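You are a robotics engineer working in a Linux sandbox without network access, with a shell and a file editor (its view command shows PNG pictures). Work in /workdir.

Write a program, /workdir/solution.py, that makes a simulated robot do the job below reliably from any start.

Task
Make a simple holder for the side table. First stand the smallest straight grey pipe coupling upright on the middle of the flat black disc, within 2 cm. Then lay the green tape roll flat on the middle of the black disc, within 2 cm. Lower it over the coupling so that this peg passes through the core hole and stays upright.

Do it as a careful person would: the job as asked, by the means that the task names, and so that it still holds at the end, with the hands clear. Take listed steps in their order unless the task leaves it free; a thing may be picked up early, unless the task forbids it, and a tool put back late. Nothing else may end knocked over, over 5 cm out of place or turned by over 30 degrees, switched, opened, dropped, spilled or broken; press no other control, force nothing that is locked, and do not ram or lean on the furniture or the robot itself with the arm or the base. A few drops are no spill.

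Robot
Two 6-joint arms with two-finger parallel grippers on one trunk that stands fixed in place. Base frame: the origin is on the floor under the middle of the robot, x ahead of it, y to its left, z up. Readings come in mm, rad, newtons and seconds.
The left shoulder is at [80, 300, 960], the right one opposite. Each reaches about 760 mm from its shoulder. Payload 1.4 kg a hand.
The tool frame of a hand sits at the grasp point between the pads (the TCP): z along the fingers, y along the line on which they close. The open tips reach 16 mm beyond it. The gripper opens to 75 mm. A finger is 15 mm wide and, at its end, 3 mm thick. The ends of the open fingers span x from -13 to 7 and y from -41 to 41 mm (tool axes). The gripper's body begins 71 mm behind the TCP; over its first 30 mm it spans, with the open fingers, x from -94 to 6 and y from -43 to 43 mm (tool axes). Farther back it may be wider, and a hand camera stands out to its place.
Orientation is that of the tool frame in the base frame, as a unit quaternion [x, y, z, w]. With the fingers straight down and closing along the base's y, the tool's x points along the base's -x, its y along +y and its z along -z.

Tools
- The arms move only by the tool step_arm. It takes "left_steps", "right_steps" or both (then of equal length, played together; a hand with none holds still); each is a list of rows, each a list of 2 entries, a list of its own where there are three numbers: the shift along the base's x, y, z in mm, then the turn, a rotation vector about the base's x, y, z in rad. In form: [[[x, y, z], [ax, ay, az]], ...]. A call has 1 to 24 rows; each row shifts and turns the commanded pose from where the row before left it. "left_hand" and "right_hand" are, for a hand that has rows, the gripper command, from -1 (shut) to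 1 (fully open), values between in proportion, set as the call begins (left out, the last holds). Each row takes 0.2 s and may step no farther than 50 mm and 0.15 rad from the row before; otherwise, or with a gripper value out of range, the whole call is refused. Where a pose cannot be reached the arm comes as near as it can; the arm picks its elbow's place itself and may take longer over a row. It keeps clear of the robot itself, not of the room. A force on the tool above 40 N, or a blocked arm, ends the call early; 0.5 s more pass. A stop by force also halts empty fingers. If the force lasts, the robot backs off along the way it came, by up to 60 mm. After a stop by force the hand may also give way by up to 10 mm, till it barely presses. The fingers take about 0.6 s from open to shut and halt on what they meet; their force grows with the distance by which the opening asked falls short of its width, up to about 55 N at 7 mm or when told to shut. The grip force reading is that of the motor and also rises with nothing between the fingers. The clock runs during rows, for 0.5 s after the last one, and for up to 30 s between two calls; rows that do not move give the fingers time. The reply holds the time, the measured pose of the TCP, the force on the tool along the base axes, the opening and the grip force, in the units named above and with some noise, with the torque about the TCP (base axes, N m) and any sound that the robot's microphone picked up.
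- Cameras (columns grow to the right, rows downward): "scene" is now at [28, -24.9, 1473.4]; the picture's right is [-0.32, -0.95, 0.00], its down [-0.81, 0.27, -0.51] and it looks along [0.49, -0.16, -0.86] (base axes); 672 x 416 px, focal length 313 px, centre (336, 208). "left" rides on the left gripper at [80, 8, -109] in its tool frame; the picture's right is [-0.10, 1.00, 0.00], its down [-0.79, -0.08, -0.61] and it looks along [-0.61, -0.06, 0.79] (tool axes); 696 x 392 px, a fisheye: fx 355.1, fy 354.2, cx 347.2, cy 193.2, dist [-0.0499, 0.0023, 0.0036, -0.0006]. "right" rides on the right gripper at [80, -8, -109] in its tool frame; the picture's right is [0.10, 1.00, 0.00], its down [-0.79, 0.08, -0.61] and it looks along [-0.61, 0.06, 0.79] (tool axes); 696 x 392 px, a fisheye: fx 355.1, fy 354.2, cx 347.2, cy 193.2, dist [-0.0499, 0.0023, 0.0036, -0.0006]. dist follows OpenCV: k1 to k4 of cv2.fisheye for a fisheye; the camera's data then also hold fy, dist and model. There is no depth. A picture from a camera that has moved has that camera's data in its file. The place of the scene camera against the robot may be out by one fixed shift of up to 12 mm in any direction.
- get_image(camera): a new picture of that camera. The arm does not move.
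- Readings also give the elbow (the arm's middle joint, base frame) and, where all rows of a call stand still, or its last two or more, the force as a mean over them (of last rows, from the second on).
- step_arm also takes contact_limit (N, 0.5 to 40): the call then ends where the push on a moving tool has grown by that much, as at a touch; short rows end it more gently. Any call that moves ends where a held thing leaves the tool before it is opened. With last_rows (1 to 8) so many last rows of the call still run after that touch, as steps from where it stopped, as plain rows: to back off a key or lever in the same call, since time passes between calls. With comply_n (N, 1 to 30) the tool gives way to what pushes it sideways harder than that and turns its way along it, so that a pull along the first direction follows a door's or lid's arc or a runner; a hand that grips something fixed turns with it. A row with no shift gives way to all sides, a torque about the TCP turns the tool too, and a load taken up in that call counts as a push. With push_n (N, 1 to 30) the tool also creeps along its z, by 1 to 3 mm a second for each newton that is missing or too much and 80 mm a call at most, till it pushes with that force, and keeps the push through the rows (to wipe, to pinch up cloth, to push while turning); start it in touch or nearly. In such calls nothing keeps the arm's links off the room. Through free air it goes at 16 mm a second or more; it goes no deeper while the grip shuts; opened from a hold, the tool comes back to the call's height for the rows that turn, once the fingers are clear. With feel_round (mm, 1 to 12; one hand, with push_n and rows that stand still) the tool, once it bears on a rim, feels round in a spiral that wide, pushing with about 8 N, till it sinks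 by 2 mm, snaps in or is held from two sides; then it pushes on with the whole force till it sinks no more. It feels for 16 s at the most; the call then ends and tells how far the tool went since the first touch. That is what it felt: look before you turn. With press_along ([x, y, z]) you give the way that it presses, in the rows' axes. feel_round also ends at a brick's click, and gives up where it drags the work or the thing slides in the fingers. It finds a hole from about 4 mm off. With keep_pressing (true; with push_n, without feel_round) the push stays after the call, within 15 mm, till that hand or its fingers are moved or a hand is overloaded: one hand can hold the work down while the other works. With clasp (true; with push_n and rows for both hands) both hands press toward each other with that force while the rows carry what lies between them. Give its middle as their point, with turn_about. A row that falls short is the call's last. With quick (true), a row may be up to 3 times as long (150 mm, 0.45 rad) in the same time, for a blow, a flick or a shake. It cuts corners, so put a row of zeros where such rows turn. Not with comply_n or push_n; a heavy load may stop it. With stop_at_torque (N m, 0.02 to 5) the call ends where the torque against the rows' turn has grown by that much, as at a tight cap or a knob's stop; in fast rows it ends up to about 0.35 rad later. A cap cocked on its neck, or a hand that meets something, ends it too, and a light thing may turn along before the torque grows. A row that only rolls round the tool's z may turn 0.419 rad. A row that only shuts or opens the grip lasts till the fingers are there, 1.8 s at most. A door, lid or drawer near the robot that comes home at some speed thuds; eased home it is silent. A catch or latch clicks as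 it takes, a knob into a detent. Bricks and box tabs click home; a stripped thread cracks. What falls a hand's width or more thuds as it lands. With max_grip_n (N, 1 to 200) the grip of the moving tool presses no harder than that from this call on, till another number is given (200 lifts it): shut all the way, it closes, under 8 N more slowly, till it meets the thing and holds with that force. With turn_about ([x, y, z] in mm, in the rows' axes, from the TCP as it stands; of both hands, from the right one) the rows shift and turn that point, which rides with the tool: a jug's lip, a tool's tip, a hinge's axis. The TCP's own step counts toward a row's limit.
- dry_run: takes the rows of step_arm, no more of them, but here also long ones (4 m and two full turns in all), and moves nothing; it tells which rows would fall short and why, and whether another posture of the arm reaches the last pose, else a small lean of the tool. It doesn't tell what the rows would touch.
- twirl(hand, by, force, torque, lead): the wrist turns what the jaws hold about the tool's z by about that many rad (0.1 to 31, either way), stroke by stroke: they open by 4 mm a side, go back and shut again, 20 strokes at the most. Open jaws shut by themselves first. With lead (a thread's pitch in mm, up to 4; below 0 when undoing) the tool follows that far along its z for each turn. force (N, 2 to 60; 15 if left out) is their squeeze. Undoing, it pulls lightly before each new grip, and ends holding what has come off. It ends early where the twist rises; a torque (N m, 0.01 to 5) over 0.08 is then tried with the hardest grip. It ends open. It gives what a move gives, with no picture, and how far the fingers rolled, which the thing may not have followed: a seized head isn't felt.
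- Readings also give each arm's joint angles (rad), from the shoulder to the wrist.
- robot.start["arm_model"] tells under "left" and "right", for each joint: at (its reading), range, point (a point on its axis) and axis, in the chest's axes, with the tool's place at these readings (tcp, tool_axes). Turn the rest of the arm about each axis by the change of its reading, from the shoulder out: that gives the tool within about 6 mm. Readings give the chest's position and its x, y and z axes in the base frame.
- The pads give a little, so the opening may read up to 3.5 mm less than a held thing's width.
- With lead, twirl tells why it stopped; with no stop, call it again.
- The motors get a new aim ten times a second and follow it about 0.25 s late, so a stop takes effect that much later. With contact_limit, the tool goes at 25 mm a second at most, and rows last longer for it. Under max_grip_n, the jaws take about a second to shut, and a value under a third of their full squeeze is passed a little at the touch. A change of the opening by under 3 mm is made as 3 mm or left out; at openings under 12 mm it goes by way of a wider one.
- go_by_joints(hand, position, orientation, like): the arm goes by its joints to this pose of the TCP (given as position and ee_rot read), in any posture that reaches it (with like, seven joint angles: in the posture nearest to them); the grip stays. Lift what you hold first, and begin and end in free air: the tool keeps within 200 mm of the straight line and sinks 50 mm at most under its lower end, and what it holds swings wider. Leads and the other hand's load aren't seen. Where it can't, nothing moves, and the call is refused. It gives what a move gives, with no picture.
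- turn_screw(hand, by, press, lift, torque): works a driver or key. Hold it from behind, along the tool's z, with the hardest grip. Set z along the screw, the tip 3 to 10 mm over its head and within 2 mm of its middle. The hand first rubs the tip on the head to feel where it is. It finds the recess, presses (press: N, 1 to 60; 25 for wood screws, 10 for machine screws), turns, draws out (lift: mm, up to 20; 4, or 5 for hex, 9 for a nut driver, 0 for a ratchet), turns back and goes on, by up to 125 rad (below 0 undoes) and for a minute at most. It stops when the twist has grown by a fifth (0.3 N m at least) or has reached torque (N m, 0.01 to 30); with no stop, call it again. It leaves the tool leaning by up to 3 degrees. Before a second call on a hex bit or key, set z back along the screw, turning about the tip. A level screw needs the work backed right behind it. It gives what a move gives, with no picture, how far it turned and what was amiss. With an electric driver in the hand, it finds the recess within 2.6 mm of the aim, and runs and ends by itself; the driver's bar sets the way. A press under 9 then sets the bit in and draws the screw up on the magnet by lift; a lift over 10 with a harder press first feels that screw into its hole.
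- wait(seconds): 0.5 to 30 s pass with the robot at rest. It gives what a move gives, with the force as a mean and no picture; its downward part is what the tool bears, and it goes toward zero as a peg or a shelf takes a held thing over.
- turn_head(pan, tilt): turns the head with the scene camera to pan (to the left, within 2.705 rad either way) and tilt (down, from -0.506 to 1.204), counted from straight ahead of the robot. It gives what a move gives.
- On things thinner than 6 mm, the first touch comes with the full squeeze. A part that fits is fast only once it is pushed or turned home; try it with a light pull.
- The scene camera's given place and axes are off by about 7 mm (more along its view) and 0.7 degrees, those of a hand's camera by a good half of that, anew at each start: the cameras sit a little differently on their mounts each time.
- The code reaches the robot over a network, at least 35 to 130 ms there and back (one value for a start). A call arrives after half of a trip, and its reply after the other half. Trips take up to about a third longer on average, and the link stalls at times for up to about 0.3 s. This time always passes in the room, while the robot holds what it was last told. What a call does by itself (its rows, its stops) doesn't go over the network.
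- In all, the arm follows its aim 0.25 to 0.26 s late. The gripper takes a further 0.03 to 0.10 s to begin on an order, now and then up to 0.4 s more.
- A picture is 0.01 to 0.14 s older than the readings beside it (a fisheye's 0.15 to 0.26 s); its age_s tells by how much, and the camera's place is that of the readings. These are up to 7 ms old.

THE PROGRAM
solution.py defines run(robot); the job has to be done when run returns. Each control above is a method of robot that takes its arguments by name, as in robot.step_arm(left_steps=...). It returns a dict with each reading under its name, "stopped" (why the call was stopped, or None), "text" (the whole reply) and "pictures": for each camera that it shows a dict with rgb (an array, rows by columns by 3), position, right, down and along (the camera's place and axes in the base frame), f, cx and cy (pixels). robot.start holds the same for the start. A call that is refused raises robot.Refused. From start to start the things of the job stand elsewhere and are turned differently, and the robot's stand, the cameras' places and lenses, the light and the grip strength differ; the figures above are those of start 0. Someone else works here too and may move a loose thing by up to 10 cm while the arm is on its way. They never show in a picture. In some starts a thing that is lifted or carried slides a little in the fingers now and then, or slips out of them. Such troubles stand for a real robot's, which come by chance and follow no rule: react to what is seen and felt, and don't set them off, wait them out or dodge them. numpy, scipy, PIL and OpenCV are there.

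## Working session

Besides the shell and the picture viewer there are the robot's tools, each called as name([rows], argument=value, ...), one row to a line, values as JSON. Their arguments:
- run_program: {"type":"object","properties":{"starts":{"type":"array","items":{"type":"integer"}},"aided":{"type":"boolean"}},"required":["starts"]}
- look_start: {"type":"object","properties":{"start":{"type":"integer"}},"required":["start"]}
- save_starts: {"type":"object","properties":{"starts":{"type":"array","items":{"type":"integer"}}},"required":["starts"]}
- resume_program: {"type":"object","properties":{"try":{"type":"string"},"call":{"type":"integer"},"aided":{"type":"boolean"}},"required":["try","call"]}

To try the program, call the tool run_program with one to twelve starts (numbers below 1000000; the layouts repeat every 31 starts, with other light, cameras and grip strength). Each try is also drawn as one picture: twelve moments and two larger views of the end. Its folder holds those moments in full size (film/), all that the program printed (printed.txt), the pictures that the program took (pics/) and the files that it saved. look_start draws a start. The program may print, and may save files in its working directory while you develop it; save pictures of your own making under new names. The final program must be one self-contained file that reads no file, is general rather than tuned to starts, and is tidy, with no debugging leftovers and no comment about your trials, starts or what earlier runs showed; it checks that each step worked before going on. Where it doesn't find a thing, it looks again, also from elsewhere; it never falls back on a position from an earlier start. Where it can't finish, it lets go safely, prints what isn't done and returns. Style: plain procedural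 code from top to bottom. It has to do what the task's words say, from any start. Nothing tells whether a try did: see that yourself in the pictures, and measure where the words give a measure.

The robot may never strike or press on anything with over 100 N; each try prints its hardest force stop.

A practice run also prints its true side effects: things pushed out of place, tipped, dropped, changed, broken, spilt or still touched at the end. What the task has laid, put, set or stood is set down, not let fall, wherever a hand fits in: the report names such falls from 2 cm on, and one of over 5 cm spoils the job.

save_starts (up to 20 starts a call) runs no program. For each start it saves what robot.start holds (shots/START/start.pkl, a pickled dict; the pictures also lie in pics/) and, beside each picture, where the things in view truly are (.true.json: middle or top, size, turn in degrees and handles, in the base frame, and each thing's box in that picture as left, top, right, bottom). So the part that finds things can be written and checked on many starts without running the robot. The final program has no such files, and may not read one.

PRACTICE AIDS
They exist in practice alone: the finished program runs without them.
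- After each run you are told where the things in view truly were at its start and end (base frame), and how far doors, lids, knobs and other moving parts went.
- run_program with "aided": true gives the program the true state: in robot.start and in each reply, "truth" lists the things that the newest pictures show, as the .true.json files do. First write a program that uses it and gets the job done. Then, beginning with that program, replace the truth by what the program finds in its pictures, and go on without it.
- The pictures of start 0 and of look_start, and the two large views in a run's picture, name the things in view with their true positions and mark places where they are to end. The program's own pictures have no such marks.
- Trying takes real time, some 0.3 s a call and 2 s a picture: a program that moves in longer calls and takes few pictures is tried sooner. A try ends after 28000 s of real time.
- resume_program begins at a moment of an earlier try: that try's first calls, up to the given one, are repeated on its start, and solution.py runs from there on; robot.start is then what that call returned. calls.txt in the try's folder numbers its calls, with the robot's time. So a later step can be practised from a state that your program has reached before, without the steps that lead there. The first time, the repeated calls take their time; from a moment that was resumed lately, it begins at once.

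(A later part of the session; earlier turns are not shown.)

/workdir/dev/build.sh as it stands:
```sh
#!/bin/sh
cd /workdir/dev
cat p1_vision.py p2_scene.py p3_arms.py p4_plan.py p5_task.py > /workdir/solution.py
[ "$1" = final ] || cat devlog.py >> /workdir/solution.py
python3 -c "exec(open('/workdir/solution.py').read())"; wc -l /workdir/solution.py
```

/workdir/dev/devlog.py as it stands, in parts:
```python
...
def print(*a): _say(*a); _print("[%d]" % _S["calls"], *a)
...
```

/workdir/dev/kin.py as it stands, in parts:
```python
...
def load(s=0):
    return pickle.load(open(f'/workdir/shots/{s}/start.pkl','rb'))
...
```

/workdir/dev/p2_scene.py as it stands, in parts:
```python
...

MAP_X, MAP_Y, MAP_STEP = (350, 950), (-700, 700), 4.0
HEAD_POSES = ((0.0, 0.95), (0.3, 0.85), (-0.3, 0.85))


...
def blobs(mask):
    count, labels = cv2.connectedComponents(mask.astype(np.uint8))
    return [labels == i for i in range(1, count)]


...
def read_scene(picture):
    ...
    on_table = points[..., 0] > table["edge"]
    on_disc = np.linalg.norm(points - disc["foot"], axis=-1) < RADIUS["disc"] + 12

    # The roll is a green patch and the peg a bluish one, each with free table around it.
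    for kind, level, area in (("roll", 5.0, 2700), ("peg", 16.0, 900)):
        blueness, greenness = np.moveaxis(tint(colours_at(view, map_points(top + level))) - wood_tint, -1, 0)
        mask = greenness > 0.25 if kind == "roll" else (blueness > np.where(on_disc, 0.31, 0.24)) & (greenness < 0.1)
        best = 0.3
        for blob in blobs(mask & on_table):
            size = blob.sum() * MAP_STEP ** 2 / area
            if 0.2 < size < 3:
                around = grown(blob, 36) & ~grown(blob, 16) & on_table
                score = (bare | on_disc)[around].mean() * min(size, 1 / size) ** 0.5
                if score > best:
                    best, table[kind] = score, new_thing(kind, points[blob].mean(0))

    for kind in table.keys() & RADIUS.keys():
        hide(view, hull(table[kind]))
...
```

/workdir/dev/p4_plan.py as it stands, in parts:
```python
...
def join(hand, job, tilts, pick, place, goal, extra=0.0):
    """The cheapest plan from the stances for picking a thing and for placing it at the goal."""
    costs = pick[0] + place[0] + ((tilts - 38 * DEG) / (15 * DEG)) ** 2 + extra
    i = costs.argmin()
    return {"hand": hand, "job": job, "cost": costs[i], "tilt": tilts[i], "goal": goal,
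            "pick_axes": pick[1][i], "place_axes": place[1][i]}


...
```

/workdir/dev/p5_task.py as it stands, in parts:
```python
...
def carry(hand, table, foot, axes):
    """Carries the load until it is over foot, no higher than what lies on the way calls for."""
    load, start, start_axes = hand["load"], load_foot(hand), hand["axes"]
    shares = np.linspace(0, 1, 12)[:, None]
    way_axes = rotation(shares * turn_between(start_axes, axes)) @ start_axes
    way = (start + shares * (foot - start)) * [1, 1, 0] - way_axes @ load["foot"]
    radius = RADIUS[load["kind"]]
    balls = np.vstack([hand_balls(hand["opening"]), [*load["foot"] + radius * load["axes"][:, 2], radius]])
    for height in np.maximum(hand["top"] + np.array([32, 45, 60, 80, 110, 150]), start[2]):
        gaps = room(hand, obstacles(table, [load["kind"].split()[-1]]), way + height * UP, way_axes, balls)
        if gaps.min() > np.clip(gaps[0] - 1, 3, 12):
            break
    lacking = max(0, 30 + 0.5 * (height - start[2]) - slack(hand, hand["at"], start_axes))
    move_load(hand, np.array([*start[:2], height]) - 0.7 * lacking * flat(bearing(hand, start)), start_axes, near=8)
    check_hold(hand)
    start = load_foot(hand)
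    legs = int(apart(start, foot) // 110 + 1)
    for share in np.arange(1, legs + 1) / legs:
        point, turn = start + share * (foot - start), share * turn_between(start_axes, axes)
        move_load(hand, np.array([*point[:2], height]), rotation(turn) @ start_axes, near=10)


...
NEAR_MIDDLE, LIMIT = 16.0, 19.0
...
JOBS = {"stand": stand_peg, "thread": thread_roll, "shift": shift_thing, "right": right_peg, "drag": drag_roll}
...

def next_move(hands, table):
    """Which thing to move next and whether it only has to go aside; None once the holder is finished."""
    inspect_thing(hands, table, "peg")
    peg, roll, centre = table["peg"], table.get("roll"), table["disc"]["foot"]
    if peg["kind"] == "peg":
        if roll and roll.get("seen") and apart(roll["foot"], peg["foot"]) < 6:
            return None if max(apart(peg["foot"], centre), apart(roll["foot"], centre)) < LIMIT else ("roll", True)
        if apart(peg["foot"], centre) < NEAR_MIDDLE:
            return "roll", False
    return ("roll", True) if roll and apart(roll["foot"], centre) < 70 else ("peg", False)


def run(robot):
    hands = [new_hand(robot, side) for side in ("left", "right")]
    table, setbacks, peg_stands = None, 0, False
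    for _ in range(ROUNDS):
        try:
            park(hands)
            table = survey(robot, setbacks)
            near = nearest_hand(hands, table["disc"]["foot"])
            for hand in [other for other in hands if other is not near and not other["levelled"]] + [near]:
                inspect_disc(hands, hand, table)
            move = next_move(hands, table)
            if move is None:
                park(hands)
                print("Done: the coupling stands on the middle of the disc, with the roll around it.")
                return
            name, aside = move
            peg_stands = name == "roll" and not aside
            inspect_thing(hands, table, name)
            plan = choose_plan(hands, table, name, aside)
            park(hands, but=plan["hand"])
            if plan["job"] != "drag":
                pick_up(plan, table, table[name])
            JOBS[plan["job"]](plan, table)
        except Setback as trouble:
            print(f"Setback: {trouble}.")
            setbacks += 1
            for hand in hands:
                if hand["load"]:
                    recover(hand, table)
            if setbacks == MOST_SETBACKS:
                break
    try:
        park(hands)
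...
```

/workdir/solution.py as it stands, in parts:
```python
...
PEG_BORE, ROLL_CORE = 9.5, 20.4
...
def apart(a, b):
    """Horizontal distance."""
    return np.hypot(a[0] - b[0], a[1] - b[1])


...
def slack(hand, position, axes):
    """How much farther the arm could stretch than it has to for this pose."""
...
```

```bash
cd /workdir/dev; cat p3_arms.py p4_plan.py
```

```text
# ---------------------------------------------------------------- the arms

SHOULDER, SHOULDER_OFFSET = np.array([60.0, 300.0, 960.0]), 20.0
WRIST, WRIST_LINK, FULL_STRETCH = np.array([-44.0, 0.0, -166.4]), 74.0, 516.0
TCP, GRIP_POINT, FINGERTIP = np.zeros(3), np.array([3.0, 0.0, 9.0]), np.array([6.0, 0.0, 16.4])
FULL_OPENING = 75.0


def tool_axes(heading, tilt):
    """Fingers that point along the heading, tilted up from straight down, and close level."""
    angles = np.stack(np.broadcast_arrays(heading, -tilt), -1)
    return Rotation.from_euler("ZY", angles).as_matrix() * [-1, 1, -1]


def turn_between(axes, wanted):
    return Rotation.from_matrix(wanted @ axes.T).as_rotvec()


def bearing(hand, point):
    return np.arctan2(point[1] - hand["shoulder"][1], point[0] - hand["shoulder"][0])


def slack(hand, position, axes):
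    """How much farther the arm could stretch than it has to for this pose."""
    axes = axes @ hand["lean"].T
    wrist = position + axes @ WRIST - hand["shoulder"]
    out, fingers = unit(wrist * [1, 1, 0]), axes[..., 2]
    link = unit(out * (fingers * out).sum(-1, keepdims=True) + fingers * UP)
    return FULL_STRETCH - np.linalg.norm(wrist - WRIST_LINK * link - SHOULDER_OFFSET * out, axis=-1)


def take_readings(hand, reply):
    side = hand["side"]
    hand["at"] = np.array(reply[side + "_position"], float)
    hand["axes"] = Rotation.from_quat(reply[side + "_ee_rot"]).as_matrix() @ hand["lean"]
    hand["opening"], hand["borne"] = reply[side + "_grip_width"], reply[side + "_contact_force"][2]


def place_of(hand, spot):
    """Where a spot, given in the tool frame, now is."""
    return hand["at"] + hand["axes"] @ spot


def backward(axes):
    return -unit(axes[:, 2] * [1, 1, 0])


def step(hand, shift=np.zeros(3), turn=np.zeros(3), rest=1, **options):
    """Moves a hand in one call."""
    count = int(np.clip(np.ceil(max(np.linalg.norm(shift) / 25, np.linalg.norm(turn) / 0.1)), 1, 22))
    rows = [[(shift / count).tolist(), (turn / count).tolist()]] * count + [[[0, 0, 0], [0, 0, 0]]] * rest
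    try:
        reply = hand["robot"].step_arm(**{hand["side"] + "_steps": rows}, **options)
    except hand["robot"].Refused as refusal:
        raise Setback(f"a move of the {hand['side']} hand was refused: {refusal}")
    take_readings(hand, reply)
    if reply["stopped"]:
        raise Setback(f"the {hand['side']} hand was stopped: {reply['stopped']}")


def set_opening(hand, opening, **options):
    step(hand, rest=5, **{hand["side"] + "_hand": 2 * opening / FULL_OPENING - 1}, **options)


def way_to(hand, spot, target, axes):
    """The shift and turn that take a spot of the hand to the target.

    Where the arm is too short for that, the fingers are raised toward the level.
    """
    across = unit(np.cross(axes[:, 2], UP))
    for extra in np.arange(0, 12.1, 0.5):
        raised = rotation(extra * DEG * across) @ axes
        if slack(hand, target - raised @ spot, raised) > max(14 - 3 * extra, 5):
            break
    else:
        raise Setback(f"the {hand['side']} hand can't reach far enough")
    turn = turn_between(hand["axes"], raised)
    if np.linalg.norm(turn) < 1.5 * DEG and slack(hand, target - hand["axes"] @ spot, hand["axes"]) > 4:
        return target - place_of(hand, spot), np.zeros(3)
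    return target - raised @ spot - hand["at"], turn


def move_to(hand, spot, target, axes, near=5.0):
    """The soft joints stop short, so the move is repeated until the readings agree."""
    for attempt in range(5):
        shift, turn = way_to(hand, spot, target, axes)
        if np.linalg.norm(shift) < near and np.linalg.norm(turn) < 2.5 * DEG:
            return
        if attempt >= 3 and np.linalg.norm(shift) > 25:
            raise Setback(f"the {hand['side']} hand doesn't get to its place")
        step(hand, shift if attempt < 2 else 0.7 * shift, turn)


def line_up(hand, spot, target):
    """Brings a spot of the hand straight over the target, and up to it if it has sunk below."""
    for _ in range(6):
        miss = target - place_of(hand, spot)
        if apart(miss, TCP) < 1:
            return
        shift, turn = way_to(hand, spot, target + max(-miss[2], 0) * UP, hand["axes"])
        step(hand, 0.7 * shift, 0.7 * turn)


def lower(hand, spot, target):
    """Lowers a spot of the hand to just over the target in small steps, or until the hand is borne.

    push is how far the command has run ahead of the hand; the joints' friction takes up some of it.
    """
    push, miss = 0.0, target - place_of(hand, spot)
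    while miss[2] < -2.5 and push < (5 if hand["borne"] > 5 else 10 if miss[2] > -5 else 24):
        steer = 0.6 if push < 7 and miss[2] < -5 else 0
        step(hand, np.array([*np.clip(steer * miss[:2], -2, 2), -3]), rest=0)
        before, miss = miss, target - place_of(hand, spot)
        sunk = miss[2] - before[2]
        push = max(push + 3 - sunk - 0.5 * max(sunk, 0), 0)
    if push > 11:
        step(hand, (push - 8) * UP)


# ---------------------------------------------------------------- the hand cameras

def new_hand(robot, side):
    """A hand's state. Its "lean" turns the read tool axes into the true ones, "top" is the
    table's height by its readings, and its camera's "mount" and its "load" are in the tool frame.
    "rest" is where, and with which tool axes, the load can be set down if need be.
    "blind" lists the places and tool axes at which its camera lost sight of a thing.
    """
    hand = {"robot": robot, "side": side, "shoulder": SHOULDER * [1, 1 if side == "left" else -1, 1],
            "lean": np.eye(3), "top": TABLE_GUESS, "levelled": False, "mount": None, "fingers_seen": 0,
            "load": None, "blind": []}
    take_readings(hand, robot.start)
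    return hand


def take_picture(hand):
    """A picture of the hand's camera, taken again if the arm crept meanwhile."""
    for _ in range(3):
        before = hand["at"]
        picture = hand["robot"].get_image(camera=hand["side"])["pictures"][hand["side"]]
        take_readings(hand, hand["robot"].wait(seconds=0.5))
        if np.linalg.norm(hand["at"] - before) < 0.8:
            break
    return picture


def measure_mount(hand, picture):
    """Finds from the open fingers where the camera really sits, and its colour cast."""
    read_axes = hand["axes"] @ hand["lean"].T
    view = new_view(picture, (picture["position"] - hand["at"]) @ read_axes, read_axes.T @ camera_axes(picture))
    add_layers(view, np.ones(3))
    fingers = dict(new_thing("fingers", TCP), opening=hand["opening"])
    fingers["foot"] += ranked(view, fingers, grid(*[(-13.5, 13.5, 1.5)] * 3), blur=2.5)[0]
    fingers = fit(view, fingers, view["place"], tilt=0.1 * DEG, height=2, sideways=2, yaw=0.1 * DEG)
    if fingers["hits"] > max(hand["fingers_seen"], 30):
        hand["fingers_seen"] = fingers["hits"]
        hand["mount"] = (view["place"] - fingers["foot"]) @ fingers["axes"], fingers["axes"].T @ view["axes"]
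        faces = grid((-10, 0, 1), (-1, 1, 2), (-30, -10, 1)) * [1, hand["opening"] / 2 + 2, 1]
        hand["cast"] = colours_at(view, fingers["foot"] + faces).mean(0)
    if hand["mount"] is None:
        raise Setback(f"the {hand['side']} camera doesn't show the fingers")


def from_tool(hand, thing):
    return moved(thing, hand["axes"], shift=hand["at"])


def to_tool(hand, thing):
    return moved(moved(thing, shift=-hand["at"]), hand["axes"].T)


def look(hand, picture=None):
    """A view from the hand. It also measures anew how the load sits in the fingers."""
    place, axes = hand["mount"]
    view = new_view(picture or take_picture(hand), hand["at"] + hand["axes"] @ place, hand["axes"] @ axes)
    add_layers(view, hand["cast"])
    if hand["load"]:
        load = seek(view, from_tool(hand, hand["load"]), 14, 14, tilt=6 * DEG, least=0.45)
        if load is None:
            raise Setback(f"the {hand['load']['kind']} isn't seen in the fingers")
        hand["load"] = to_tool(hand, load)
        hide(view, hull(load))
    for side in (1, -1):
        hide(view, hand["at"] + finger_corners(side, hand["opening"]) @ hand["axes"].T)
    return view


def find_disc(hand, view, disc, spread, rise, tilt, least=0.4):
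    """Finds the disc. As it lies level, it also tells how the hand really leans."""
    found = seek(view, new_thing("disc", disc["foot"]), spread, rise, tilt, least=least)
    if found is None:
        return None
    righting = rotation(turn_onto(found["axes"][:, 2], UP))
    hand["lean"] = Rotation.from_matrix(hand["lean"] @ hand["axes"].T @ righting @ hand["axes"]).as_matrix()
    hand["axes"] = righting @ hand["axes"]
    view["place"], view["axes"] = hand["at"] + righting @ (view["place"] - hand["at"]), righting @ view["axes"]
    return moved(found, righting, hand["at"])


# ---------------------------------------------------------------- planning

TILTS, SWINGS = np.arange(26, 63, 2) * DEG, np.arange(-40, 41, 10) * DEG
RIGHTING_TILT, RIGHTING_SWINGS = 54 * DEG, np.array([-108, 108]) * DEG
DRAG_FROM, DRAG_TO, DRAG_TILT, DRAG_ROLL = 707.0, 680.0, 62 * DEG, 60 * DEG
OPEN_FOR = {"peg": 52.0, "fallen peg": 62.0, "roll": FULL_OPENING}
CAMERA_BALL = [80.0, 0.0, -111.0, 14.0]
LINE_OF_SIGHT = [[57.0, 0.0, -70.0, 0.0], [35.0, 0.0, -30.0, 0.0]]
WAY_ROUND = 5.0
NO_PLAN = {"cost": np.inf}


def grip_height(kind, tilt):
    """A hand held nearly level grips higher up, to keep its camera off the table."""
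    return np.interp(tilt, [50 * DEG, 57 * DEG], {"peg": [25, 27], "fallen peg": [15, 16], "roll": [10.5, 15.5]}[kind])


def hand_balls(opening):
    """Balls in the tool frame (x, y, z, radius) that cover a hand."""
    half = opening / 2
    finger = [[0, half + 1, 10, 7], [-6, half + 4, -12, 12], [-8, half + 12, -50, 14],
              [-25, 30, -90, 32], [-75, 25, -90, 26]]
    return np.vstack([finger, np.array(finger) * [1, -1, 1, 1], [[*WRIST, 40]], [CAMERA_BALL]])


def nearest_hand(hands, point):
    return min(hands, key=lambda hand: apart(hand["shoulder"], point))


def is_on_disc(table, thing):
    return thing is not table["disc"] and apart(thing["foot"], table["disc"]["foot"]) < DISC_BLACK


def foot_for(hand, table, thing):
    """Where a thing's foot is by this hand's readings."""
    return np.array([*thing["foot"][:2], hand["top"] + DISC_FACE * is_on_disc(table, thing)])


def obstacles(table, but):
    """All but the named things, as upright cylinders in rows of x, y, radius and height."""
    things = [table[name] for name in ("disc", "peg", "roll") if name in table and name not in but]
    known = [[*thing["foot"][:2], RADIUS[thing["kind"]], HEIGHT[thing["kind"]] + DISC_FACE * is_on_disc(table, thing)]
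             for thing in things]
    return np.vstack([table["clutter"], *known, [0, 0, 0, 0]])


def room(hand, things, at, axes, balls):
    """For each pose of the hand, the least gap between its balls and the obstacles."""
    centres = at[:, None] + np.einsum("nij,bj->nbi", axes, balls[:, :3])
    things = things[np.argsort(np.hypot(*(things[:, :2] - at.mean(0)[:2]).T) - things[:, 2])[:150]]
    beside = np.linalg.norm(centres[:, :, None, :2] - things[:, :2], axis=-1) - things[:, 2]
    above = centres[:, :, None, 2] - hand["top"] - things[:, 3]
    return (np.maximum(beside, 1.5 * above - 0.5 * balls[:, 3:]) - balls[:, 3:]).min((1, 2))


def stances(hand, table, kind, foot, lift, tilts=TILTS, swings=SWINGS):
    """For each tilt, the cost of the best way to hold a thing at foot, and the tool axes for it.

    A swing is a heading counted from the bearing. The hand has to reach lift higher as well,
    though over the disc it may gain the last of its reach by raising the fingers.
    """
    all_tilts, all_swings = (values.ravel() for values in np.meshgrid(tilts, swings, indexing="ij"))
    axes = tool_axes(bearing(hand, foot) + all_swings, all_tilts)
    at = foot + np.outer(grip_height(kind, all_tilts), UP) - axes @ GRIP_POINT
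    spare = slack(hand, at + lift * UP, axes)
    on_disc = bool(apart(foot, table["disc"]["foot"]) < RADIUS["disc"])
    but = [kind.split()[-1]] + ["disc"] * on_disc + ["peg"] * (lift > HEIGHT["peg"])
    gap = room(hand, obstacles(table, but), at, axes, np.vstack([hand_balls(OPEN_FOR[kind]), LINE_OF_SIGHT]))
    camera = at + axes @ CAMERA_BALL[:3]
    camera_gap = np.maximum(camera[:, 2] - hand["top"], (table["edge"] - camera[:, 0]) / 2) - CAMERA_BALL[3]
    costs = ((all_swings / (20 * DEG)).clip(-2.5, 2.5) ** 2 + (np.maximum(35 - spare, 0) / 14) ** 2
             + (np.maximum(25 - gap, 0) / 8) ** 2 + (np.maximum(8 - camera_gap, 0) / 4) ** 2)
    for place, blind_axes in hand["blind"]:
        costs += 8 * (apart(place, foot) < 20) * (axes[:, :, 2] @ blind_axes[:, 2] > np.cos(12 * DEG))
    costs[(spare < (-20 if lift and on_disc else 7)) | (np.cos(all_swings) < -0.35)] = np.inf
    best = costs.reshape(len(tilts), -1).argmin(1) + len(swings) * np.arange(len(tilts))
    return costs[best], axes[best]


def cheapest(plans):
    return min(plans, key=lambda plan: plan["cost"], default=NO_PLAN)


def join(hand, job, tilts, pick, place, goal, extra=0.0):
    """The cheapest plan from the stances for picking a thing and for placing it at the goal."""
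    costs = pick[0] + place[0] + ((tilts - 38 * DEG) / (15 * DEG)) ** 2 + extra
    i = costs.argmin()
    return {"hand": hand, "job": job, "cost": costs[i], "tilt": tilts[i], "goal": goal,
            "pick_axes": pick[1][i], "place_axes": place[1][i]}


def plan_to_disc(hands, table, thing):
    """The best plan for taking the peg or the roll to its place on the disc.

    The hand keeps its tilt all the way, so that the thing stays upright. On a far disc the peg
    is stood a little short of the middle, toward the hand that will bring the roll.
    """
    kind, plans = thing["kind"], []
    for hand in hands:
        if kind == "roll":
            job, goal, lift = "thread", foot_for(hand, table, table["peg"]), HEIGHT["peg"] + 12
        else:
            centre = foot_for(hand, table, table["disc"]) + DISC_FACE * UP
            shoulder = nearest_hand(hands, centre)["shoulder"]
            short = np.interp(apart(shoulder, centre), [665, 712], [0, 12])
            job, goal, lift = "stand", centre + short * unit((shoulder - centre) * [1, 1, 0]), 12
        pick = stances(hand, table, kind, foot_for(hand, table, thing), 0)
        plans.append(join(hand, job, TILTS, pick, stances(hand, table, kind, goal, lift), goal))
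    return cheapest(plans)


def gaps_at(table, name, spots):
    """How much free table the named thing would have around it at each spot."""
    things = obstacles(table, [name])
    return (np.linalg.norm(spots[:, None, :2] - things[:, :2], axis=-1) - things[:, 2]).min(1) - RADIUS[name]


def free_spots(table, name, depths):
    """Places at the given depths from the table's front edge that have room all round."""
    spots = grid(depths, (-350, 350, 50), (0, 0, 1)) + [table["edge"], 0, 0]
    return spots[gaps_at(table, name, spots) > 30]


def spot_beside_disc(table, name, start, axes):
    """Where to halt on the way to the disc: over free table, well in from its edge, with the disc in view."""
    turns = np.arange(-110, 111, 10) * DEG
    ways = rotation(np.outer(turns, UP)) @ backward(axes)
    spots = table["disc"]["foot"] + (RADIUS["disc"] + RADIUS[name] + 10) * ways
    costs = ((turns / (35 * DEG)) ** 2 + np.linalg.norm(spots - start, axis=1) / 60
             + np.maximum(table["edge"] + 35 - spots[:, 0], 0) + np.maximum(9 - gaps_at(table, name, spots), 0) / 2)
    return spots[costs.argmin()]


def plan_to_table(hands, table, kind, onward):
    """The best plan for moving a thing to a free spot; with onward, to one that suits the way on."""
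    picks = [stances(hand, table, kind, foot_for(hand, table, table[kind]), 0) for hand in hands]
    plans = []
    for spot in free_spots(table, kind, (55, 135, 40)):
        extra = plan_to_disc(hands, table, new_thing(kind, spot))["cost"] if onward else 0
        for hand, pick in zip(hands, picks):
            goal = spot + hand["top"] * UP
            plans.append(join(hand, "shift", TILTS, pick, stances(hand, table, kind, goal, 12), goal, extra))
    return cheapest(plans)


def plan_righting(hands, table):
    """The best plan for a fallen peg.

    Gripped across from one end, it comes upright when the hand tilts back by a quarter turn,
    which the arm can do only sideways and close by. Otherwise it is first laid to suit that grip.
    """
    peg, kind, tilts, plans = table["peg"], "fallen peg", np.array([RIGHTING_TILT]), []
    along = np.arctan2(peg["axes"][1, 0], peg["axes"][0, 0])
    for hand in hands:
        foot, stands = foot_for(hand, table, peg), []
        for goal in free_spots(table, "peg", (35, 75, 20)) + hand["top"] * UP:
            cost, axes = stances(hand, table, "peg", goal, 20, tilts - 90 * DEG, RIGHTING_SWINGS)
            stands.append((cost + (table["edge"] + 75 - goal[0]) / 20, axes, goal))
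        ahead = min([stand[0][0] for stand in stands] + [50]) + 2 * WAY_ROUND
        for quarter in range(4):
            swing = (along + quarter * 90 * DEG - bearing(hand, foot) + np.pi) % (2 * np.pi) - np.pi
            pick = stances(hand, table, kind, foot, 0, swings=[swing])
            for goal in free_spots(table, "peg", (75, 115, 40)) + hand["top"] * UP:
                place = stances(hand, table, kind, goal, 12, swings=np.array([-65, 65] if quarter % 2 else [0]) * DEG)
                plans.append(join(hand, "shift", TILTS, pick, place, goal, ahead + apart(goal, foot) / 200))
            if quarter % 2 == 0:
                pick = stances(hand, table, kind, foot, 0, tilts, [swing])
                plans += [join(hand, "right", tilts, pick, stand, stand[2]) for stand in stands]
    return cheapest(plans)


def plan_drag(hand, table):
    """The plan for a roll beyond the grip's reach. Rolled to one side, the hand reaches farther."""
    foot = foot_for(hand, table, table["roll"])
    heading, things, plans = bearing(hand, foot), obstacles(table, ["roll"]), []
    goal = foot - (apart(hand["shoulder"], foot) - DRAG_TO) * flat(heading)
    for side in (1, -1):
        axes = tool_axes(heading, DRAG_TILT) @ rotation(side * DRAG_ROLL * UP)
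        way = np.linspace(foot, goal, 4) - RADIUS["roll"] * flat(heading) + HEIGHT["roll"] * UP - axes @ FINGERTIP
        gap = room(hand, things, way, np.array([axes] * 4), hand_balls(0)).min()
        plans.append({"hand": hand, "job": "drag", "cost": -gap, "goal": goal, "pick_axes": axes, "tilt": DRAG_TILT})
    return cheapest(plans)


def choose_plan(hands, table, name, aside):
    """Takes a thing aside or to the disc; to the disc by way of a free spot where that is much easier."""
    thing, near = table[name], nearest_hand(hands, table[name]["foot"])
    if thing["kind"] == "fallen peg":
        plan = plan_righting(hands, table)
    elif name == "roll" and apart(near["shoulder"], thing["foot"]) > DRAG_FROM and not is_on_disc(table, thing):
        plan = plan_drag(near, table)
    elif aside:
        plan = plan_to_table(hands, table, name, onward=False)
    else:
        plan = plan_to_disc(hands, table, thing)
        if plan["cost"] > 2 * WAY_ROUND:
            other = plan_to_table(hands, table, name, onward=True)
            plan = other if other["cost"] + WAY_ROUND < plan["cost"] else plan
    if not np.isfinite(plan["cost"]):
        raise Setback(f"no hand can move the {name} as needed")
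    return plan
```

```bash
cd /workdir; ls; ls shots | head -70 | tr '\n' ' '; python3 - <<'E'
import json,glob
import numpy as np
for s in range(31):
    f=glob.glob(f'shots/{s}/pics/*scene*.true.json')
    if not f: continue
    d=json.load(open(f[0]))
    if s==0: print(json.dumps(d)[:1500])
    items=d if isinstance(d,list) else d.get('things',d)
    out=[]
    for it in items:
        n=it.get('name','')
        if 'coupl' in n or 'pipe' in n or 'tape' in n or 'disc' in n:
            p=it.get('middle') or it.get('top')
            out.append(f"{n[:22]}:{int(p[0])},{int(p[1])}")
    print(s,' | '.join(out))
E
cat dev/inject.py
```

```text
dev
pics
runs
shots
solution.py
start0
0 1 10 11 12 13 14 15 16 17 18 19 2 20 21 22 23 24 25 26 27 28 29 3 30 4 5 6 7 8 9 {"time_s": 0.0, "things": [{"name": "pipe coupling", "centre": [640.0, 51.0, 880.0], "size": [28.0, 27.0, 39.0], "yaw": 164.0, "tilt": 0, "foot_top_z": [860.0, 899.0], "box": [222, 134, 237, 153]}, {"name": "reactor disc", "centre": [542.0, -119.0, 863.0], "size": [150.0, 143.0, 6.0], "yaw": -95.0, "tilt": 0, "foot_top_z": [860.0, 866.0], "box": [273, 136, 337, 187]}, {"name": "insulating tape", "centre": [530.0, -340.0, 869.0], "size": [62.0, 62.0, 19.0], "yaw": -176.0, "tilt": 0, "foot_top_z": [860.0, 879.0]}, {"name": "thread tape", "centre": [730.0, -396.0, 868.0], "size": [52.0, 49.0, 16.0], "yaw": -180.0, "tilt": 0, "foot_top_z": [860.0, 876.0], "box": [370, 82, 378, 97]}]}


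# ---- fault injection (development only)
_MAP = {542: "A", 646: "B", 674: "C", 572: "D", 703: "E", 715: "E", 581: "F", 575: "F", 620: "G", 597: "G", 630: "H", 661: "I"}
_I = {"mode": None, "done": set()}
def _once(key):
    if key in _I["done"]: return False
    _I["done"].add(key); print("INJECT", _I["mode"], key); return True
def _drop(hand):
    set_opening(hand, FULL_OPENING); set_opening(hand, FULL_OPENING); hand["load"] = None
    step(hand, 40 * UP + 20 * backward(hand["axes"]))
    raise Setback("injected drop")
_check_hold = check_hold
def check_hold(hand):
    v = _check_hold(hand); k = hand["load"]["kind"]; far = apart(load_foot(hand), _I["from"]) > 60
    if (_I["mode"], k, far) in (("A", "roll", True), ("B", "roll", False), ("B", "peg", True)) and _once((k, far)): raise Setback("injected slide")
    return v
_pick_up = pick_up
def pick_up(plan, table, thing):
    _pick_up(plan, table, thing); _I["from"] = load_foot(plan["hand"])
_centre = centre_over_peg
def centre_over_peg(hand, table):
    if _I["mode"] == "I" and _once("over"): _drop(hand)
    r = _centre(hand, table)
    if _I["mode"] in "CD" and _once("centred"):
        if _I["mode"] == "D": lower_load(hand, table["peg"]["foot"] + 20 * UP)
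        raise Setback("injected")
    return r
_follow_disc = follow_disc
def follow_disc(hand, table, view):
    r = _follow_disc(hand, table, view); k = hand["load"]["kind"]; d = apart(load_foot(hand), r)
    if _I["mode"] in "FG" and k == "roll" and d < 80 and _once("waypoint"):
        if _I["mode"] == "G": move_load(hand, load_foot(hand) + (r - load_foot(hand)) * [.55, .55, 0], hand["axes"])
        _drop(hand)
    if _I["mode"] == "H" and k == "peg" and d < 20 and _once("peg"): _drop(hand)
    return r
_choose = choose_plan
def choose_plan(hands, table, name, aside):
    global DRAG_FROM, DRAG_TO
    DRAG_FROM, DRAG_TO = 707, 680
    if _I["mode"] == "E" and name == "roll" and _once("drag"):
        r = apart(nearest_hand(hands, table["roll"]["foot"])["shoulder"], table["roll"]["foot"]); DRAG_FROM, DRAG_TO = r - 5, r - 50
    return _choose(hands, table, name, aside)
_run2 = run
def run(robot):
    _I["mode"] = _MAP.get(round([t for t in robot.start["truth"] if t["name"] == "reactor disc"][0]["centre"][0]), "-")
    _run2(robot)Traceback (most recent call last):
  File "<stdin>", line 14, in <module>
TypeError: 'NoneType' object is not subscriptable
```

```bash
cd /workdir; python3 - <<'E'
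import json,glob
import numpy as np
for s in range(31):
    seen={}
    for f in glob.glob(f'shots/{s}/pics/*.true.json'):
        d=json.load(open(f))
        for it in d['things']:
            if 'centre' in it: seen[(it['name'],tuple(it['centre']))]=it
    print(s,' | '.join(f"{it['name'][:14]}:{int(it['centre'][0])},{int(it['centre'][1])}({int(it['size'][0])}x{int(it['size'][2])})" for it in seen.values() if 'disc' not in it['name']))
E
```

```text
0 pipe coupling:640,51(28x39) | insulating tap:530,-340(62x19) | thread tape:730,-396(52x16)
1 pipe coupling:583,218(28x39) | insulating tap:630,-377(62x19) | thread tape:730,-336(52x16)
2 pipe coupling:635,209(28x39) | insulating tap:538,-100(62x19) | thread tape:730,-167(52x16)
3 pipe coupling:559,143(28x39) | insulating tap:724,-284(62x19) | thread tape:730,-422(52x16) | parts tray:720,570(300x110) | pipe elbow:786,495(68x38) | pipe coupling:691,629(40x56)
4 pipe coupling:573,306(28x39) | insulating tap:519,-66(62x19) | thread tape:730,-179(52x16) | parts tray:720,570(300x110) | pipe elbow:786,495(68x38) | pipe coupling:691,629(40x56)
5 pipe coupling:544,370(28x39) | insulating tap:653,79(62x19) | thread tape:730,-35(52x16)
6 pipe coupling:623,276(28x39) | insulating tap:710,-96(62x19) | thread tape:730,-187(52x16) | parts tray:720,570(300x110) | pipe elbow:786,495(68x38) | pipe coupling:691,629(40x56)
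7 pipe coupling:535,165(28x39) | insulating tap:595,-234(62x19) | thread tape:730,-203(52x16)
8 pipe coupling:697,205(28x39) | insulating tap:585,-229(62x19) | thread tape:706,-250(52x16)
9 pipe coupling:603,124(28x39) | insulating tap:552,-197(62x19) | thread tape:730,-375(52x16)
10 pipe coupling:587,255(28x39) | insulating tap:681,-161(62x19) | thread tape:708,-250(52x16)
11 pipe coupling:523,45(28x39) | insulating tap:520,-214(62x19) | thread tape:730,-387(52x16) | parts tray:720,570(300x110) | pipe elbow:786,495(68x38)
12 pipe coupling:670,65(28x39) | insulating tap:559,-329(62x19) | thread tape:730,-446(52x16)
13 pipe coupling:531,155(28x39) | insulating tap:572,-263(62x19) | thread tape:730,-250(52x16) | parts tray:720,520(300x110) | pipe coupling:691,579(40x56) | pipe elbow:786,445(68x38)
14 pipe coupling:649,377(28x39) | insulating tap:603,-3(62x19) | thread tape:730,-61(52x16)
15 pipe coupling:604,56(28x39) | insulating tap:686,-353(62x19) | thread tape:780,-384(52x16)
16 pipe coupling:532,168(28x39) | insulating tap:572,-81(62x19) | thread tape:683,-250(52x16)
17 pipe coupling:592,325(28x39) | insulating tap:555,-111(62x19) | thread tape:730,-151(52x16)
18 pipe coupling:544,145(28x39) | insulating tap:563,-114(62x19) | thread tape:772,-200(52x16)
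19 pipe coupling:573,409(28x39) | insulating tap:516,33(62x19) | thread tape:730,-120(52x16)
20 pipe coupling:512,228(28x39) | insulating tap:560,-251(62x19) | thread tape:730,-322(52x16)
21 pipe coupling:669,362(28x39) | insulating tap:550,-81(62x19) | thread tape:730,-69(52x16) | pipe coupling:691,679(40x56)
22 pipe coupling:603,133(28x39) | insulating tap:574,-316(62x19) | thread tape:730,-342(52x16) | parts tray:720,570(300x110) | pipe elbow:786,495(68x38) | pipe coupling:691,629(40x56)
23 pipe coupling:602,368(28x39) | insulating tap:592,-20(62x19) | thread tape:730,-76(52x16)
24 pipe coupling:556,324(28x39) | insulating tap:687,-56(62x19) | thread tape:773,-200(52x16) | pipe coupling:691,729(40x56)
25 pipe coupling:662,281(28x39) | insulating tap:587,-248(62x19) | thread tape:730,-211(52x16)
26 pipe coupling:535,159(28x39) | insulating tap:715,-69(62x19) | thread tape:730,-175(52x16) | parts tray:720,570(300x110) | pipe elbow:786,495(68x38) | pipe coupling:691,629(40x56)
27 pipe coupling:594,135(28x39) | insulating tap:698,-254(62x19) | thread tape:730,-367(52x16) | parts tray:720,570(300x110) | pipe elbow:786,495(68x38) | pipe coupling:691,629(40x56)
28 pipe coupling:571,259(28x39) | insulating tap:618,-233(62x19) | thread tape:780,-199(52x16)
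29 pipe coupling:644,126(28x39) | insulating tap:585,-334(62x19) | thread tape:730,-352(52x16)
30 pipe coupling:661,253(28x39) | insulating tap:592,-253(62x19) | thread tape:761,-250(52x16)
```

```bash
cd /workdir/dev; mkdir -p old5; cp p*.py old5/; python3 - <<'E'
import re
s=open('p5_task.py').read()
s=s.replace('''def next_move(hands, table):
    """Which thing to move next and whether it only has to go aside; None once the holder is finished."""
''','''def next_move(hands, table, lowered):
    """Which thing to move next and whether it only has to go aside; None once the holder is finished.

    A roll that lies around the peg without having been lowered there is taken off and laid anew.
    """
''')
s=s.replace('''            return None if max(apart(peg["foot"], centre), apart(roll["foot"], centre)) < LIMIT else ("roll", True)
''','''            centred = max(apart(peg["foot"], centre), apart(roll["foot"], centre)) < LIMIT
            return None if centred and lowered else ("roll", True)
''')
s=s.replace('''    table, setbacks, peg_stands = None, 0, False
''','''    table, setbacks, peg_stands, lowered = None, 0, False, False
''')
s=s.replace('''            move = next_move(hands, table)
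''','''            move = next_move(hands, table, lowered)
''')
s=s.replace('''            peg_stands = name == "roll" and not aside
''','''            peg_stands, lowered = name == "roll" and not aside, False
''')
s=s.replace('''            JOBS[plan["job"]](plan, table)
''','''            JOBS[plan["job"]](plan, table)
            lowered = plan["job"] == "thread"
''')
open('p5_task.py','w').write(s)
s=open('p2_scene.py').read()
s=s.replace('''MAP_X, MAP_Y, MAP_STEP = (350, 950), (-700, 700), 4.0
''','''MAP_X, MAP_Y, MAP_STEP = (350, 950), (-700, 700), 4.0
WORK_Y = 550.0
''')
s=s.replace('''        for blob in blobs(mask & on_table):
''','''        for blob in blobs(mask & on_table & (abs(points[..., 1]) < WORK_Y)):
''')
open('p2_scene.py','w').write(s)
E
./build.sh; cat inject.py >> ../solution.py; cat devlog.py | head -70
```

```text
1344 /workdir/solution.py


# ---- development logging (not part of the final program)
import pickle as _pk, time as _tm
np.set_printoptions(suppress=True, linewidth=200, precision=1)
_LOG = []; _S = {"n": 0, "truth": {}, "calls": 0}; _TXT = []; _print = print
def _say(*a): _TXT.append(" ".join(str(x) for x in a))
def print(*a): _say(*a); _print("[%d]" % _S["calls"], *a)
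_NAMES = {"pipe coupling": "peg", "reactor disc": "disc", "insulating tape": "roll"}
class _Robot:
    def __init__(self, r): self._r = r; self.start = r.start; self.Refused = r.Refused
    def __getattr__(self, name):
        f = getattr(self._r, name)
        def call(**k):
            r = f(**k); _S["calls"] += 1
            if name == "get_image":
                _S["truth"] = {_NAMES[t["name"]]: t for t in r.get("truth", []) if t["name"] in _NAMES and max(t["size"]) != 56}
                _S["n"] += 1
            if name == "step_arm":
                side = "left" if "left_steps" in k else "right"
                rows = np.array(k[side + "_steps"]).sum(0)
                extra = [l for l in r["text"].split("\n") if "reach" in l or "sound" in l or "hear" in l or "clear" in l]
                _say("   ", _S["calls"], "t%.0f" % r["time"], side[0], "cmd", rows[0], np.degrees(rows[1]) if rows[1].any() else "", "at", r[side + "_position"], "F", np.round(r[side + "_contact_force"]), "g", r[side + "_grip_width"], r["stopped"] or "", *extra)
            _LOG.append((name, k, {a: b for a, b in r.items() if a != "pictures"}))
            return r
        return call
_VIEWS = []
_best_fit = best_fit
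def best_fit(view, thing, spread, rise, tilt, yaw):
    t = _best_fit(view, thing, spread, rise, tilt, yaw); tr = _S["truth"].get(t["kind"].split()[-1])
    if t["kind"] != "fallen peg" or t["share"] > 0.6 or yaw < 5 * DEG:
        _say("  pic", _S["n"], t["kind"], "foot", t["foot"], "moved", t["foot"] - thing["foot"], "lean", np.degrees(turn_onto(UP, t["axes"][:, 2]))[:2], "share %.2f %.0f" % (t["share"], t["hits"]), *(["yaw %.0f" % np.degrees(np.arctan2(*t["axes"][1::-1, 0]))] if t["kind"] == "fallen peg" else []),
          *(["err", middle(t) - tr["centre"], "tilt", tr["tilt"]] if tr else []))
        if not _VIEWS or _VIEWS[-1][0] != _S["n"]: _VIEWS.append((_S["n"], []))
        _VIEWS[-1][1].append({"view": {k: (v.copy() if k == "hidden" else v) for k, v in view.items() if k not in ("layers", "slopes", "blueness")}, "thing": thing, "args": (spread, rise, tilt, yaw), "found": t, "ok": t["share"] > .55, "truth": tr, "cast": _S.get("cast")})
    return t
def _trace(name, show):
    f = globals()[name]
    def g(*a, **k):
        r = f(*a, **k); show(r, *a); return r
    globals()[name] = g
def _before(name):
    f = globals()[name]
    def g(*a, **k):
        _say(name, "call", _S["calls"]); return f(*a, **k)
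    globals()[name] = g
_trace("add_layers", lambda r, v, c: _S.update(cast=c))
_trace("read_scene", lambda r, *a: _say("scene", r and {k: (v["foot"] if k in RADIUS else float(v) if k == "edge" else len(v)) for k, v in r.items()}))
_trace("choose_plan", lambda r, hs, t, n, a: print("PLAN", r["hand"]["side"], r["job"], t[n]["kind"], "cost %.1f" % r["cost"], "tilt %.0f" % (r["tilt"] / DEG), t[n]["foot"][:2].round(), "->", r["goal"][:2].round()))
_trace("inspect_disc", lambda r, hs, h, t: _say("inspected", h["side"], "lean", np.degrees(Rotation.from_matrix(h["lean"]).as_rotvec()), "top %.1f" % h["top"], "mount", h["mount"][0], h["fingers_seen"]))
_trace("look", lambda r, h, *a: h["load"] and _say("  load in tool", h["load"]["foot"], h["load"]["axes"][:, 2] * 100, "slack %.0f" % slack(h, h["at"], h["axes"]), "tilt %.1f" % (np.arccos(-h["axes"][2, 2]) / DEG)))
for _n in ("pick_up", "carry", "lower", "let_go", "line_up", "recover"): _before(_n)
_run = run
def run(robot):
    t = _tm.process_time()
    try: _run(_Robot(robot))
    finally:
        print("cpu %.0f" % (_tm.process_time() - t), "pics", _S["n"])
        open("dev.txt", "w").write("\n".join(_TXT) + "\n")
        _pk.dump({"log": _LOG, "seeks": _VIEWS}, open("log.pkl", "wb"))
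```

run_program(starts=[25,56], aided=true)

```text
start 25: the program ran to its end; ended at 437 s after 327 calls; force stops 0; side effects: none; picture: runs/020_start25/film.png
truly, at the start (base frame, mm): pipe coupling middle [662.0, 281.0, 880.0], turned 118.0 degrees; reactor disc middle [661.0, -56.0, 863.0], turned 101.0 degrees; insulating tape middle [587.0, -248.0, 869.0], turned 130.0 degrees; thread tape middle [730.0, -211.0, 868.0], turned -180.0 degrees
truly, at the end (base frame, mm): pipe coupling middle [650.0, -67.0, 886.0], turned 85.0 degrees; reactor disc middle [661.0, -56.0, 863.0], turned 101.0 degrees; insulating tape middle [651.0, -68.0, 876.0], turned 158.0 degrees
[20] PLAN left stand peg cost 4.6 tilt 60 [663. 288.] -> [659. -49.]
[88] PLAN right thread roll cost 1.2 tilt 54 [ 589. -246.] -> [662. -52.]
[113] Setback: the right hand was stopped: stopped in row 4 (right hand): the held thing left the tool; the commanded pose is now the measured one.
[131] PLAN right thread roll cost 1.1 tilt 54 [ 578. -186.] -> [662. -53.]
[166] INJECT I over
[169] Setback: injected drop.
[176] PLAN right shift roll cost 2.0 tilt 50 [665. -56.] -> [ 530. -350.]
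[248] PLAN right thread roll cost 0.7 tilt 50 [ 533. -349.] -> [649. -63.]
[327] Done: the coupling stands on the middle of the disc, with the roll around it.
[327] cpu 43 pics 58

start 56: the program ran to its end; ended at 336 s after 265 calls; force stops 0; side effects: insulating tape was let fall 5 cm into its place; picture: runs/020_start56/film.png
truly, at the start (base frame, mm): pipe coupling middle [662.0, 281.0, 880.0], turned 118.0 degrees; reactor disc middle [661.0, -56.0, 863.0], turned 101.0 degrees; insulating tape middle [587.0, -248.0, 869.0], turned 130.0 degrees; thread tape middle [730.0, -211.0, 868.0], turned -180.0 degrees
truly, at the end (base frame, mm): pipe coupling middle [649.0, -65.0, 886.0], turned 110.0 degrees; reactor disc middle [661.0, -56.0, 863.0], turned 101.0 degrees; insulating tape middle [651.0, -63.0, 876.0], turned 144.0 degrees
[20] PLAN left stand peg cost 4.9 tilt 60 [664. 289.] -> [659. -49.]
[77] PLAN right thread roll cost 1.1 tilt 52 [ 588. -245.] -> [660. -50.]
[109] INJECT I over
[112] Setback: injected drop.
[119] PLAN right shift roll cost 1.9 tilt 50 [663. -53.] -> [ 535. -350.]
[189] PLAN right thread roll cost 0.6 tilt 50 [ 540. -348.] -> [648. -61.]
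[265] Done: the coupling stands on the middle of the disc, with the roll around it.
[265] cpu 36 pics 45
```

```bash
cd /workdir/runs; for r in 020_start25 020_start56; do echo == $r; grep -n -A12 "INJECT" $r/dev.txt | cut -c1-200; echo ...; grep -n "let_go" $r/dev.txt; tail -42 $r/dev.txt | grep -B8 -A4 let_go | cut -c1-220; done
```

```text
== 020_start25
177:INJECT I over
178-    167 t237 r cmd [0. 0. 0.]  at [658.6, -59.4, 943.4] F [-1. -1. -1.] g 75.0 
179-    168 t239 r cmd [0. 0. 0.]  at [658.6, -59.3, 943.4] F [-2. -1. -0.] g 75.0 
180-    169 t240 r cmd [-18.3  -8.2  40. ]  at [643.7, -65.4, 976.7] F [5. 2. 1.] g 75.0 
181-Setback: injected drop.
182-    170 t245 r cmd [-383.7 -334.6   19.1] [  0.1  44.6 -46.7] at [259.8, -399.6, 1000.0] F [ 2. -0.  1.] g 75.0 
183-scene {'disc': array([659.1, -60.1, 850.3]), 'edge': 474.0, 'roll': array([663.2, -63.7, 850.3]), 'clutter': 133}
184-    173 t251 r cmd [250.8 280.   -4.2] [ -0.7 -15.3  48.6] at [507.4, -121.0, 998.5] F [-7. -2. -3.] g 75.0 
185-    174 t253 r cmd [0. 0. 0.]  at [507.7, -120.7, 998.6] F [-6. -3. -3.] g 75.0 
186-  pic 34 disc foot [657.6 -49.1 858.1] moved [-1.5 11.  -2.6] lean [1.  0.9] share 0.91 115 err [-3.3  6.8 -0.8] tilt 0
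187-  pic 34 roll foot [664.9 -55.5 865.5] moved [ 5.1 -4.   0.2] lean [-0.  -0.1] share 0.86 72 err [-1.1  4.5 -1. ] tilt 0
188-  pic 34 peg foot [663.8 -54.8 865.4] moved [-1.1  0.7 -0. ] lean [-0.  0.] share 0.93 37 err [-1.2  4.2 -1. ] tilt 1
189-inspected right lean [0.6 0.  0.4] top 859.2 mount [  78.4   -5.7 -108.1] 79.0
...
80:let_go call 73
123:let_go call 116
243:let_go call 233
334:let_go call 315
    308 t406 r cmd [-0.   0.4 -3. ]  at [650.5, -71.0, 904.3] F [1. 0. 1.] g 59.3 
    309 t407 r cmd [-0.4  0.3 -3. ]  at [649.8, -69.4, 900.3] F [-7. -3.  1.] g 59.3 
    310 t408 r cmd [ 0.1 -0.7 -3. ]  at [650.7, -70.9, 898.3] F [5. 3. 2.] g 59.3 
    311 t409 r cmd [-0.5  0.2 -3. ]  at [649.7, -71.1, 893.1] F [4. 1. 2.] g 59.3 
    312 t410 r cmd [ 0.1  0.3 -3. ]  at [649.6, -71.0, 891.5] F [-3.  0.  2.] g 59.3 
    313 t411 r cmd [ 0.  0. -3.]  at [650.4, -70.7, 889.8] F [2. 1. 1.] g 59.3 
  pic 56 roll foot [653.4 -68.9 869.2] moved [-0.1 -0.1 -0. ] lean [0.9 0.9] share 0.85 58 err [ 1.5 -2.1  1.7] tilt 1
  load in tool [13.4 -0.2 15.7] [-77.5   0.6 -63.1] slack 46 tilt 50.4
let_go call 315
    316 t414 r cmd [0. 0. 0.]  at [651.3, -70.1, 888.1] F [-2.  0.  1.] g 75.0 
    317 t415 r cmd [ 0.  0. 12.]  at [647.8, -71.0, 886.6] F [-8. -4. -2.] g 75.0 
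    318 t417 r cmd [-32.  -14.1  40. ]  at [621.8, -82.6, 931.0] F [ 6.  2. -0.] g 75.0 
    319 t418 r cmd [ 0.   0.  65.4]  at [619.1, -84.4, 989.3] F [-1. -1. -2.] g 75.0 
== 020_start56
120:INJECT I over
121-    110 t152 r cmd [0. 0. 0.]  at [658.9, -56.7, 943.3] F [3. 0. 1.] g 74.9 
122-    111 t153 r cmd [0. 0. 0.]  at [658.8, -56.7, 943.1] F [1. 0. 2.] g 74.9 
123-    112 t154 r cmd [-18.2  -8.2  40. ]  at [643.2, -63.2, 975.8] F [6. 3. 1.] g 74.9 
124-Setback: injected drop.
125-    113 t159 r cmd [-383.2 -336.8   20.4] [ -0.1  44.4 -46.9] at [260.2, -400.0, 1001.4] F [ 4. -2.  3.] g 74.9 
126-scene {'disc': array([661.5, -40.6, 852.7]), 'edge': 482.0, 'roll': array([662.5, -41.7, 852.7]), 'peg': array([683.2, -46.5, 852.7]), 'clutter': 143}
127-    116 t165 r cmd [245.2 292.1  -5.2] [ -0.6 -15.4  49.8] at [501.9, -109.4, 998.8] F [-4. -2. -1.] g 74.9 
128-    117 t167 r cmd [0. 0. 0.]  at [501.9, -109.3, 998.8] F [-5. -2. -2.] g 74.9 
129-  pic 24 disc foot [658.1 -48.8 858.9] moved [-3.3 -8.2 -2.3] lean [0.8 0.6] share 0.91 106 err [-2.8  7.2 -0. ] tilt 0
130-  pic 24 roll foot [662.9 -53.1 866.2] moved [ 3.2 -2.4  0.4] lean [ 0.  -0.1] share 0.87 73 err [-1.1  5.9 -0.3] tilt 0
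131-  pic 24 peg foot [662.1 -54.1 866.2] moved [-0.9 -1.1  0. ] lean [-0.  0.] share 0.95 38 err [-1.9  4.9 -0.2] tilt 1
132-inspected right lean [0.6 0.3 0.5] top 859.8 mount [  83.4   -9.5 -118.8] 76.0
...
69:let_go call 62
188:let_go call 174
278:let_go call 253
    246 t306 r cmd [-0.1 -0.  -3. ]  at [647.7, -68.3, 901.2] F [0. 1. 2.] g 60.9 
    247 t307 r cmd [-0.4  0.1 -3. ]  at [646.4, -68.8, 896.4] F [-0.  1.  1.] g 60.9 
    248 t308 r cmd [ 0.4  0.5 -3. ]  at [646.9, -68.9, 892.8] F [-10.  -4.  -0.] g 60.9 
    249 t308 r cmd [ 0.1  0.5 -3. ]  at [647.2, -68.2, 890.0] F [-1. -0.  1.] g 60.9 
    250 t309 r cmd [-0.   0.1 -3. ]  at [647.5, -67.6, 887.2] F [-5. -2.  1.] g 60.9 
    251 t310 r cmd [ 0.  0. -3.]  at [648.5, -68.0, 886.8] F [4. 2. 2.] g 60.9 
  pic 43 roll foot [652.6 -65.5 869.2] moved [ 0.   0.  -0.2] lean [ 1.  -0.2] share 0.76 52 err [ 1.5 -2.6  1.7] tilt 1
  load in tool [10.6 -0.3 14.5] [-77.2   1.6 -63.5] slack 51 tilt 51.1
let_go call 253
    254 t314 r cmd [0. 0. 0.]  at [648.8, -66.9, 885.9] F [ 1. -0.  2.] g 74.9 
    255 t315 r cmd [ 0.  0. 12.]  at [647.4, -67.5, 887.4] F [-8. -2. -2.] g 74.9 
    256 t316 r cmd [-31.9 -14.4  40. ]  at [619.5, -79.6, 927.9] F [5. 3. 1.] g 74.9 
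    257 t318 r cmd [ 0.   0.  68.3]  at [616.8, -81.4, 988.0] F [-1.  1. -2.] g 74.9 
```

```bash
cd /workdir/dev; python3 - <<'E'
s=open('p4_plan.py').read()
s=s.replace('''def foot_for(hand, table, thing):
''','''def is_threaded(table):
    return "peg" in table and "roll" in table and apart(table["roll"]["foot"], table["peg"]["foot"]) < ROLL_CORE / 2


def foot_for(hand, table, thing):
''')
open('p4_plan.py','w').write(s)
s=open('p5_task.py').read()
s=s.replace('''    """Carries the load until it is over foot, no higher than what lies on the way calls for."""
''','''    """Carries the load until it is over foot, no higher than what lies on the way calls for.

    At full stretch the hand draws back as it lifts, unless it takes the roll off the peg.
    """
''')
s=s.replace('''    lacking = max(0, 30 + 0.5 * (height - start[2]) - slack(hand, hand["at"], start_axes))
''','''    lacking = 0 if is_threaded(table) else max(0, 30 + (height - start[2]) / 2 - slack(hand, hand["at"], start_axes))
''')
old=s[s.index('    if peg["kind"] == "peg":\n        if roll and roll.get("seen")'):s.index('    return ("roll", True) if roll and apart(roll["foot"], centre) < 70')]
new='''    if peg["kind"] == "peg":
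        if lowered and is_threaded(table) and roll.get("seen"):
            return None if max(apart(peg["foot"], centre), apart(roll["foot"], centre)) < LIMIT else ("roll", True)
        if apart(peg["foot"], centre) < NEAR_MIDDLE:
            return "roll", False
'''
s=s.replace(old,new)
s=s.replace("is taken off and laid anew.","is lifted off and laid anew.")
open('p5_task.py','w').write(s)
E
sed -n '/^def next_move/,$p' p5_task.py; ./build.sh; cat inject.py >> ../solution.py
```

```text
def next_move(hands, table, lowered):
    """Which thing to move next and whether it only has to go aside; None once the holder is finished.

    A roll that lies around the peg without having been lowered there is lifted off and laid anew.
    """
    inspect_thing(hands, table, "peg")
    peg, roll, centre = table["peg"], table.get("roll"), table["disc"]["foot"]
    if peg["kind"] == "peg":
        if lowered and is_threaded(table) and roll.get("seen"):
            return None if max(apart(peg["foot"], centre), apart(roll["foot"], centre)) < LIMIT else ("roll", True)
        if apart(peg["foot"], centre) < NEAR_MIDDLE:
            return "roll", False
    return ("roll", True) if roll and apart(roll["foot"], centre) < 70 else ("peg", False)


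def run(robot):
    hands = [new_hand(robot, side) for side in ("left", "right")]
    table, setbacks, peg_stands, lowered = None, 0, False, False
    for _ in range(ROUNDS):
        try:
            park(hands)
            table = survey(robot, setbacks)
            near = nearest_hand(hands, table["disc"]["foot"])
            for hand in [other for other in hands if other is not near and not other["levelled"]] + [near]:
                inspect_disc(hands, hand, table)
            move = next_move(hands, table, lowered)
            if move is None:
                park(hands)
                print("Done: the coupling stands on the middle of the disc, with the roll around it.")
                return
            name, aside = move
            peg_stands, lowered = name == "roll" and not aside, False
            inspect_thing(hands, table, name)
            plan = choose_plan(hands, table, name, aside)
            park(hands, but=plan["hand"])
            if plan["job"] != "drag":
                pick_up(plan, table, table[name])
            JOBS[plan["job"]](plan, table)
            lowered = plan["job"] == "thread"
        except Setback as trouble:
            print(f"Setback: {trouble}.")
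            setbacks += 1
            for hand in hands:
                if hand["load"]:
                    recover(hand, table)
            if setbacks == MOST_SETBACKS:
                break
    try:
        park(hands)
    except Setback as trouble:
        print(f"While drawing back: {trouble}.")
    print("Not done: " + ("" if peg_stands else "the coupling doesn't stand on the middle of the disc, and ")
          + "the roll doesn't lie around the coupling.")
1350 /workdir/solution.py
```

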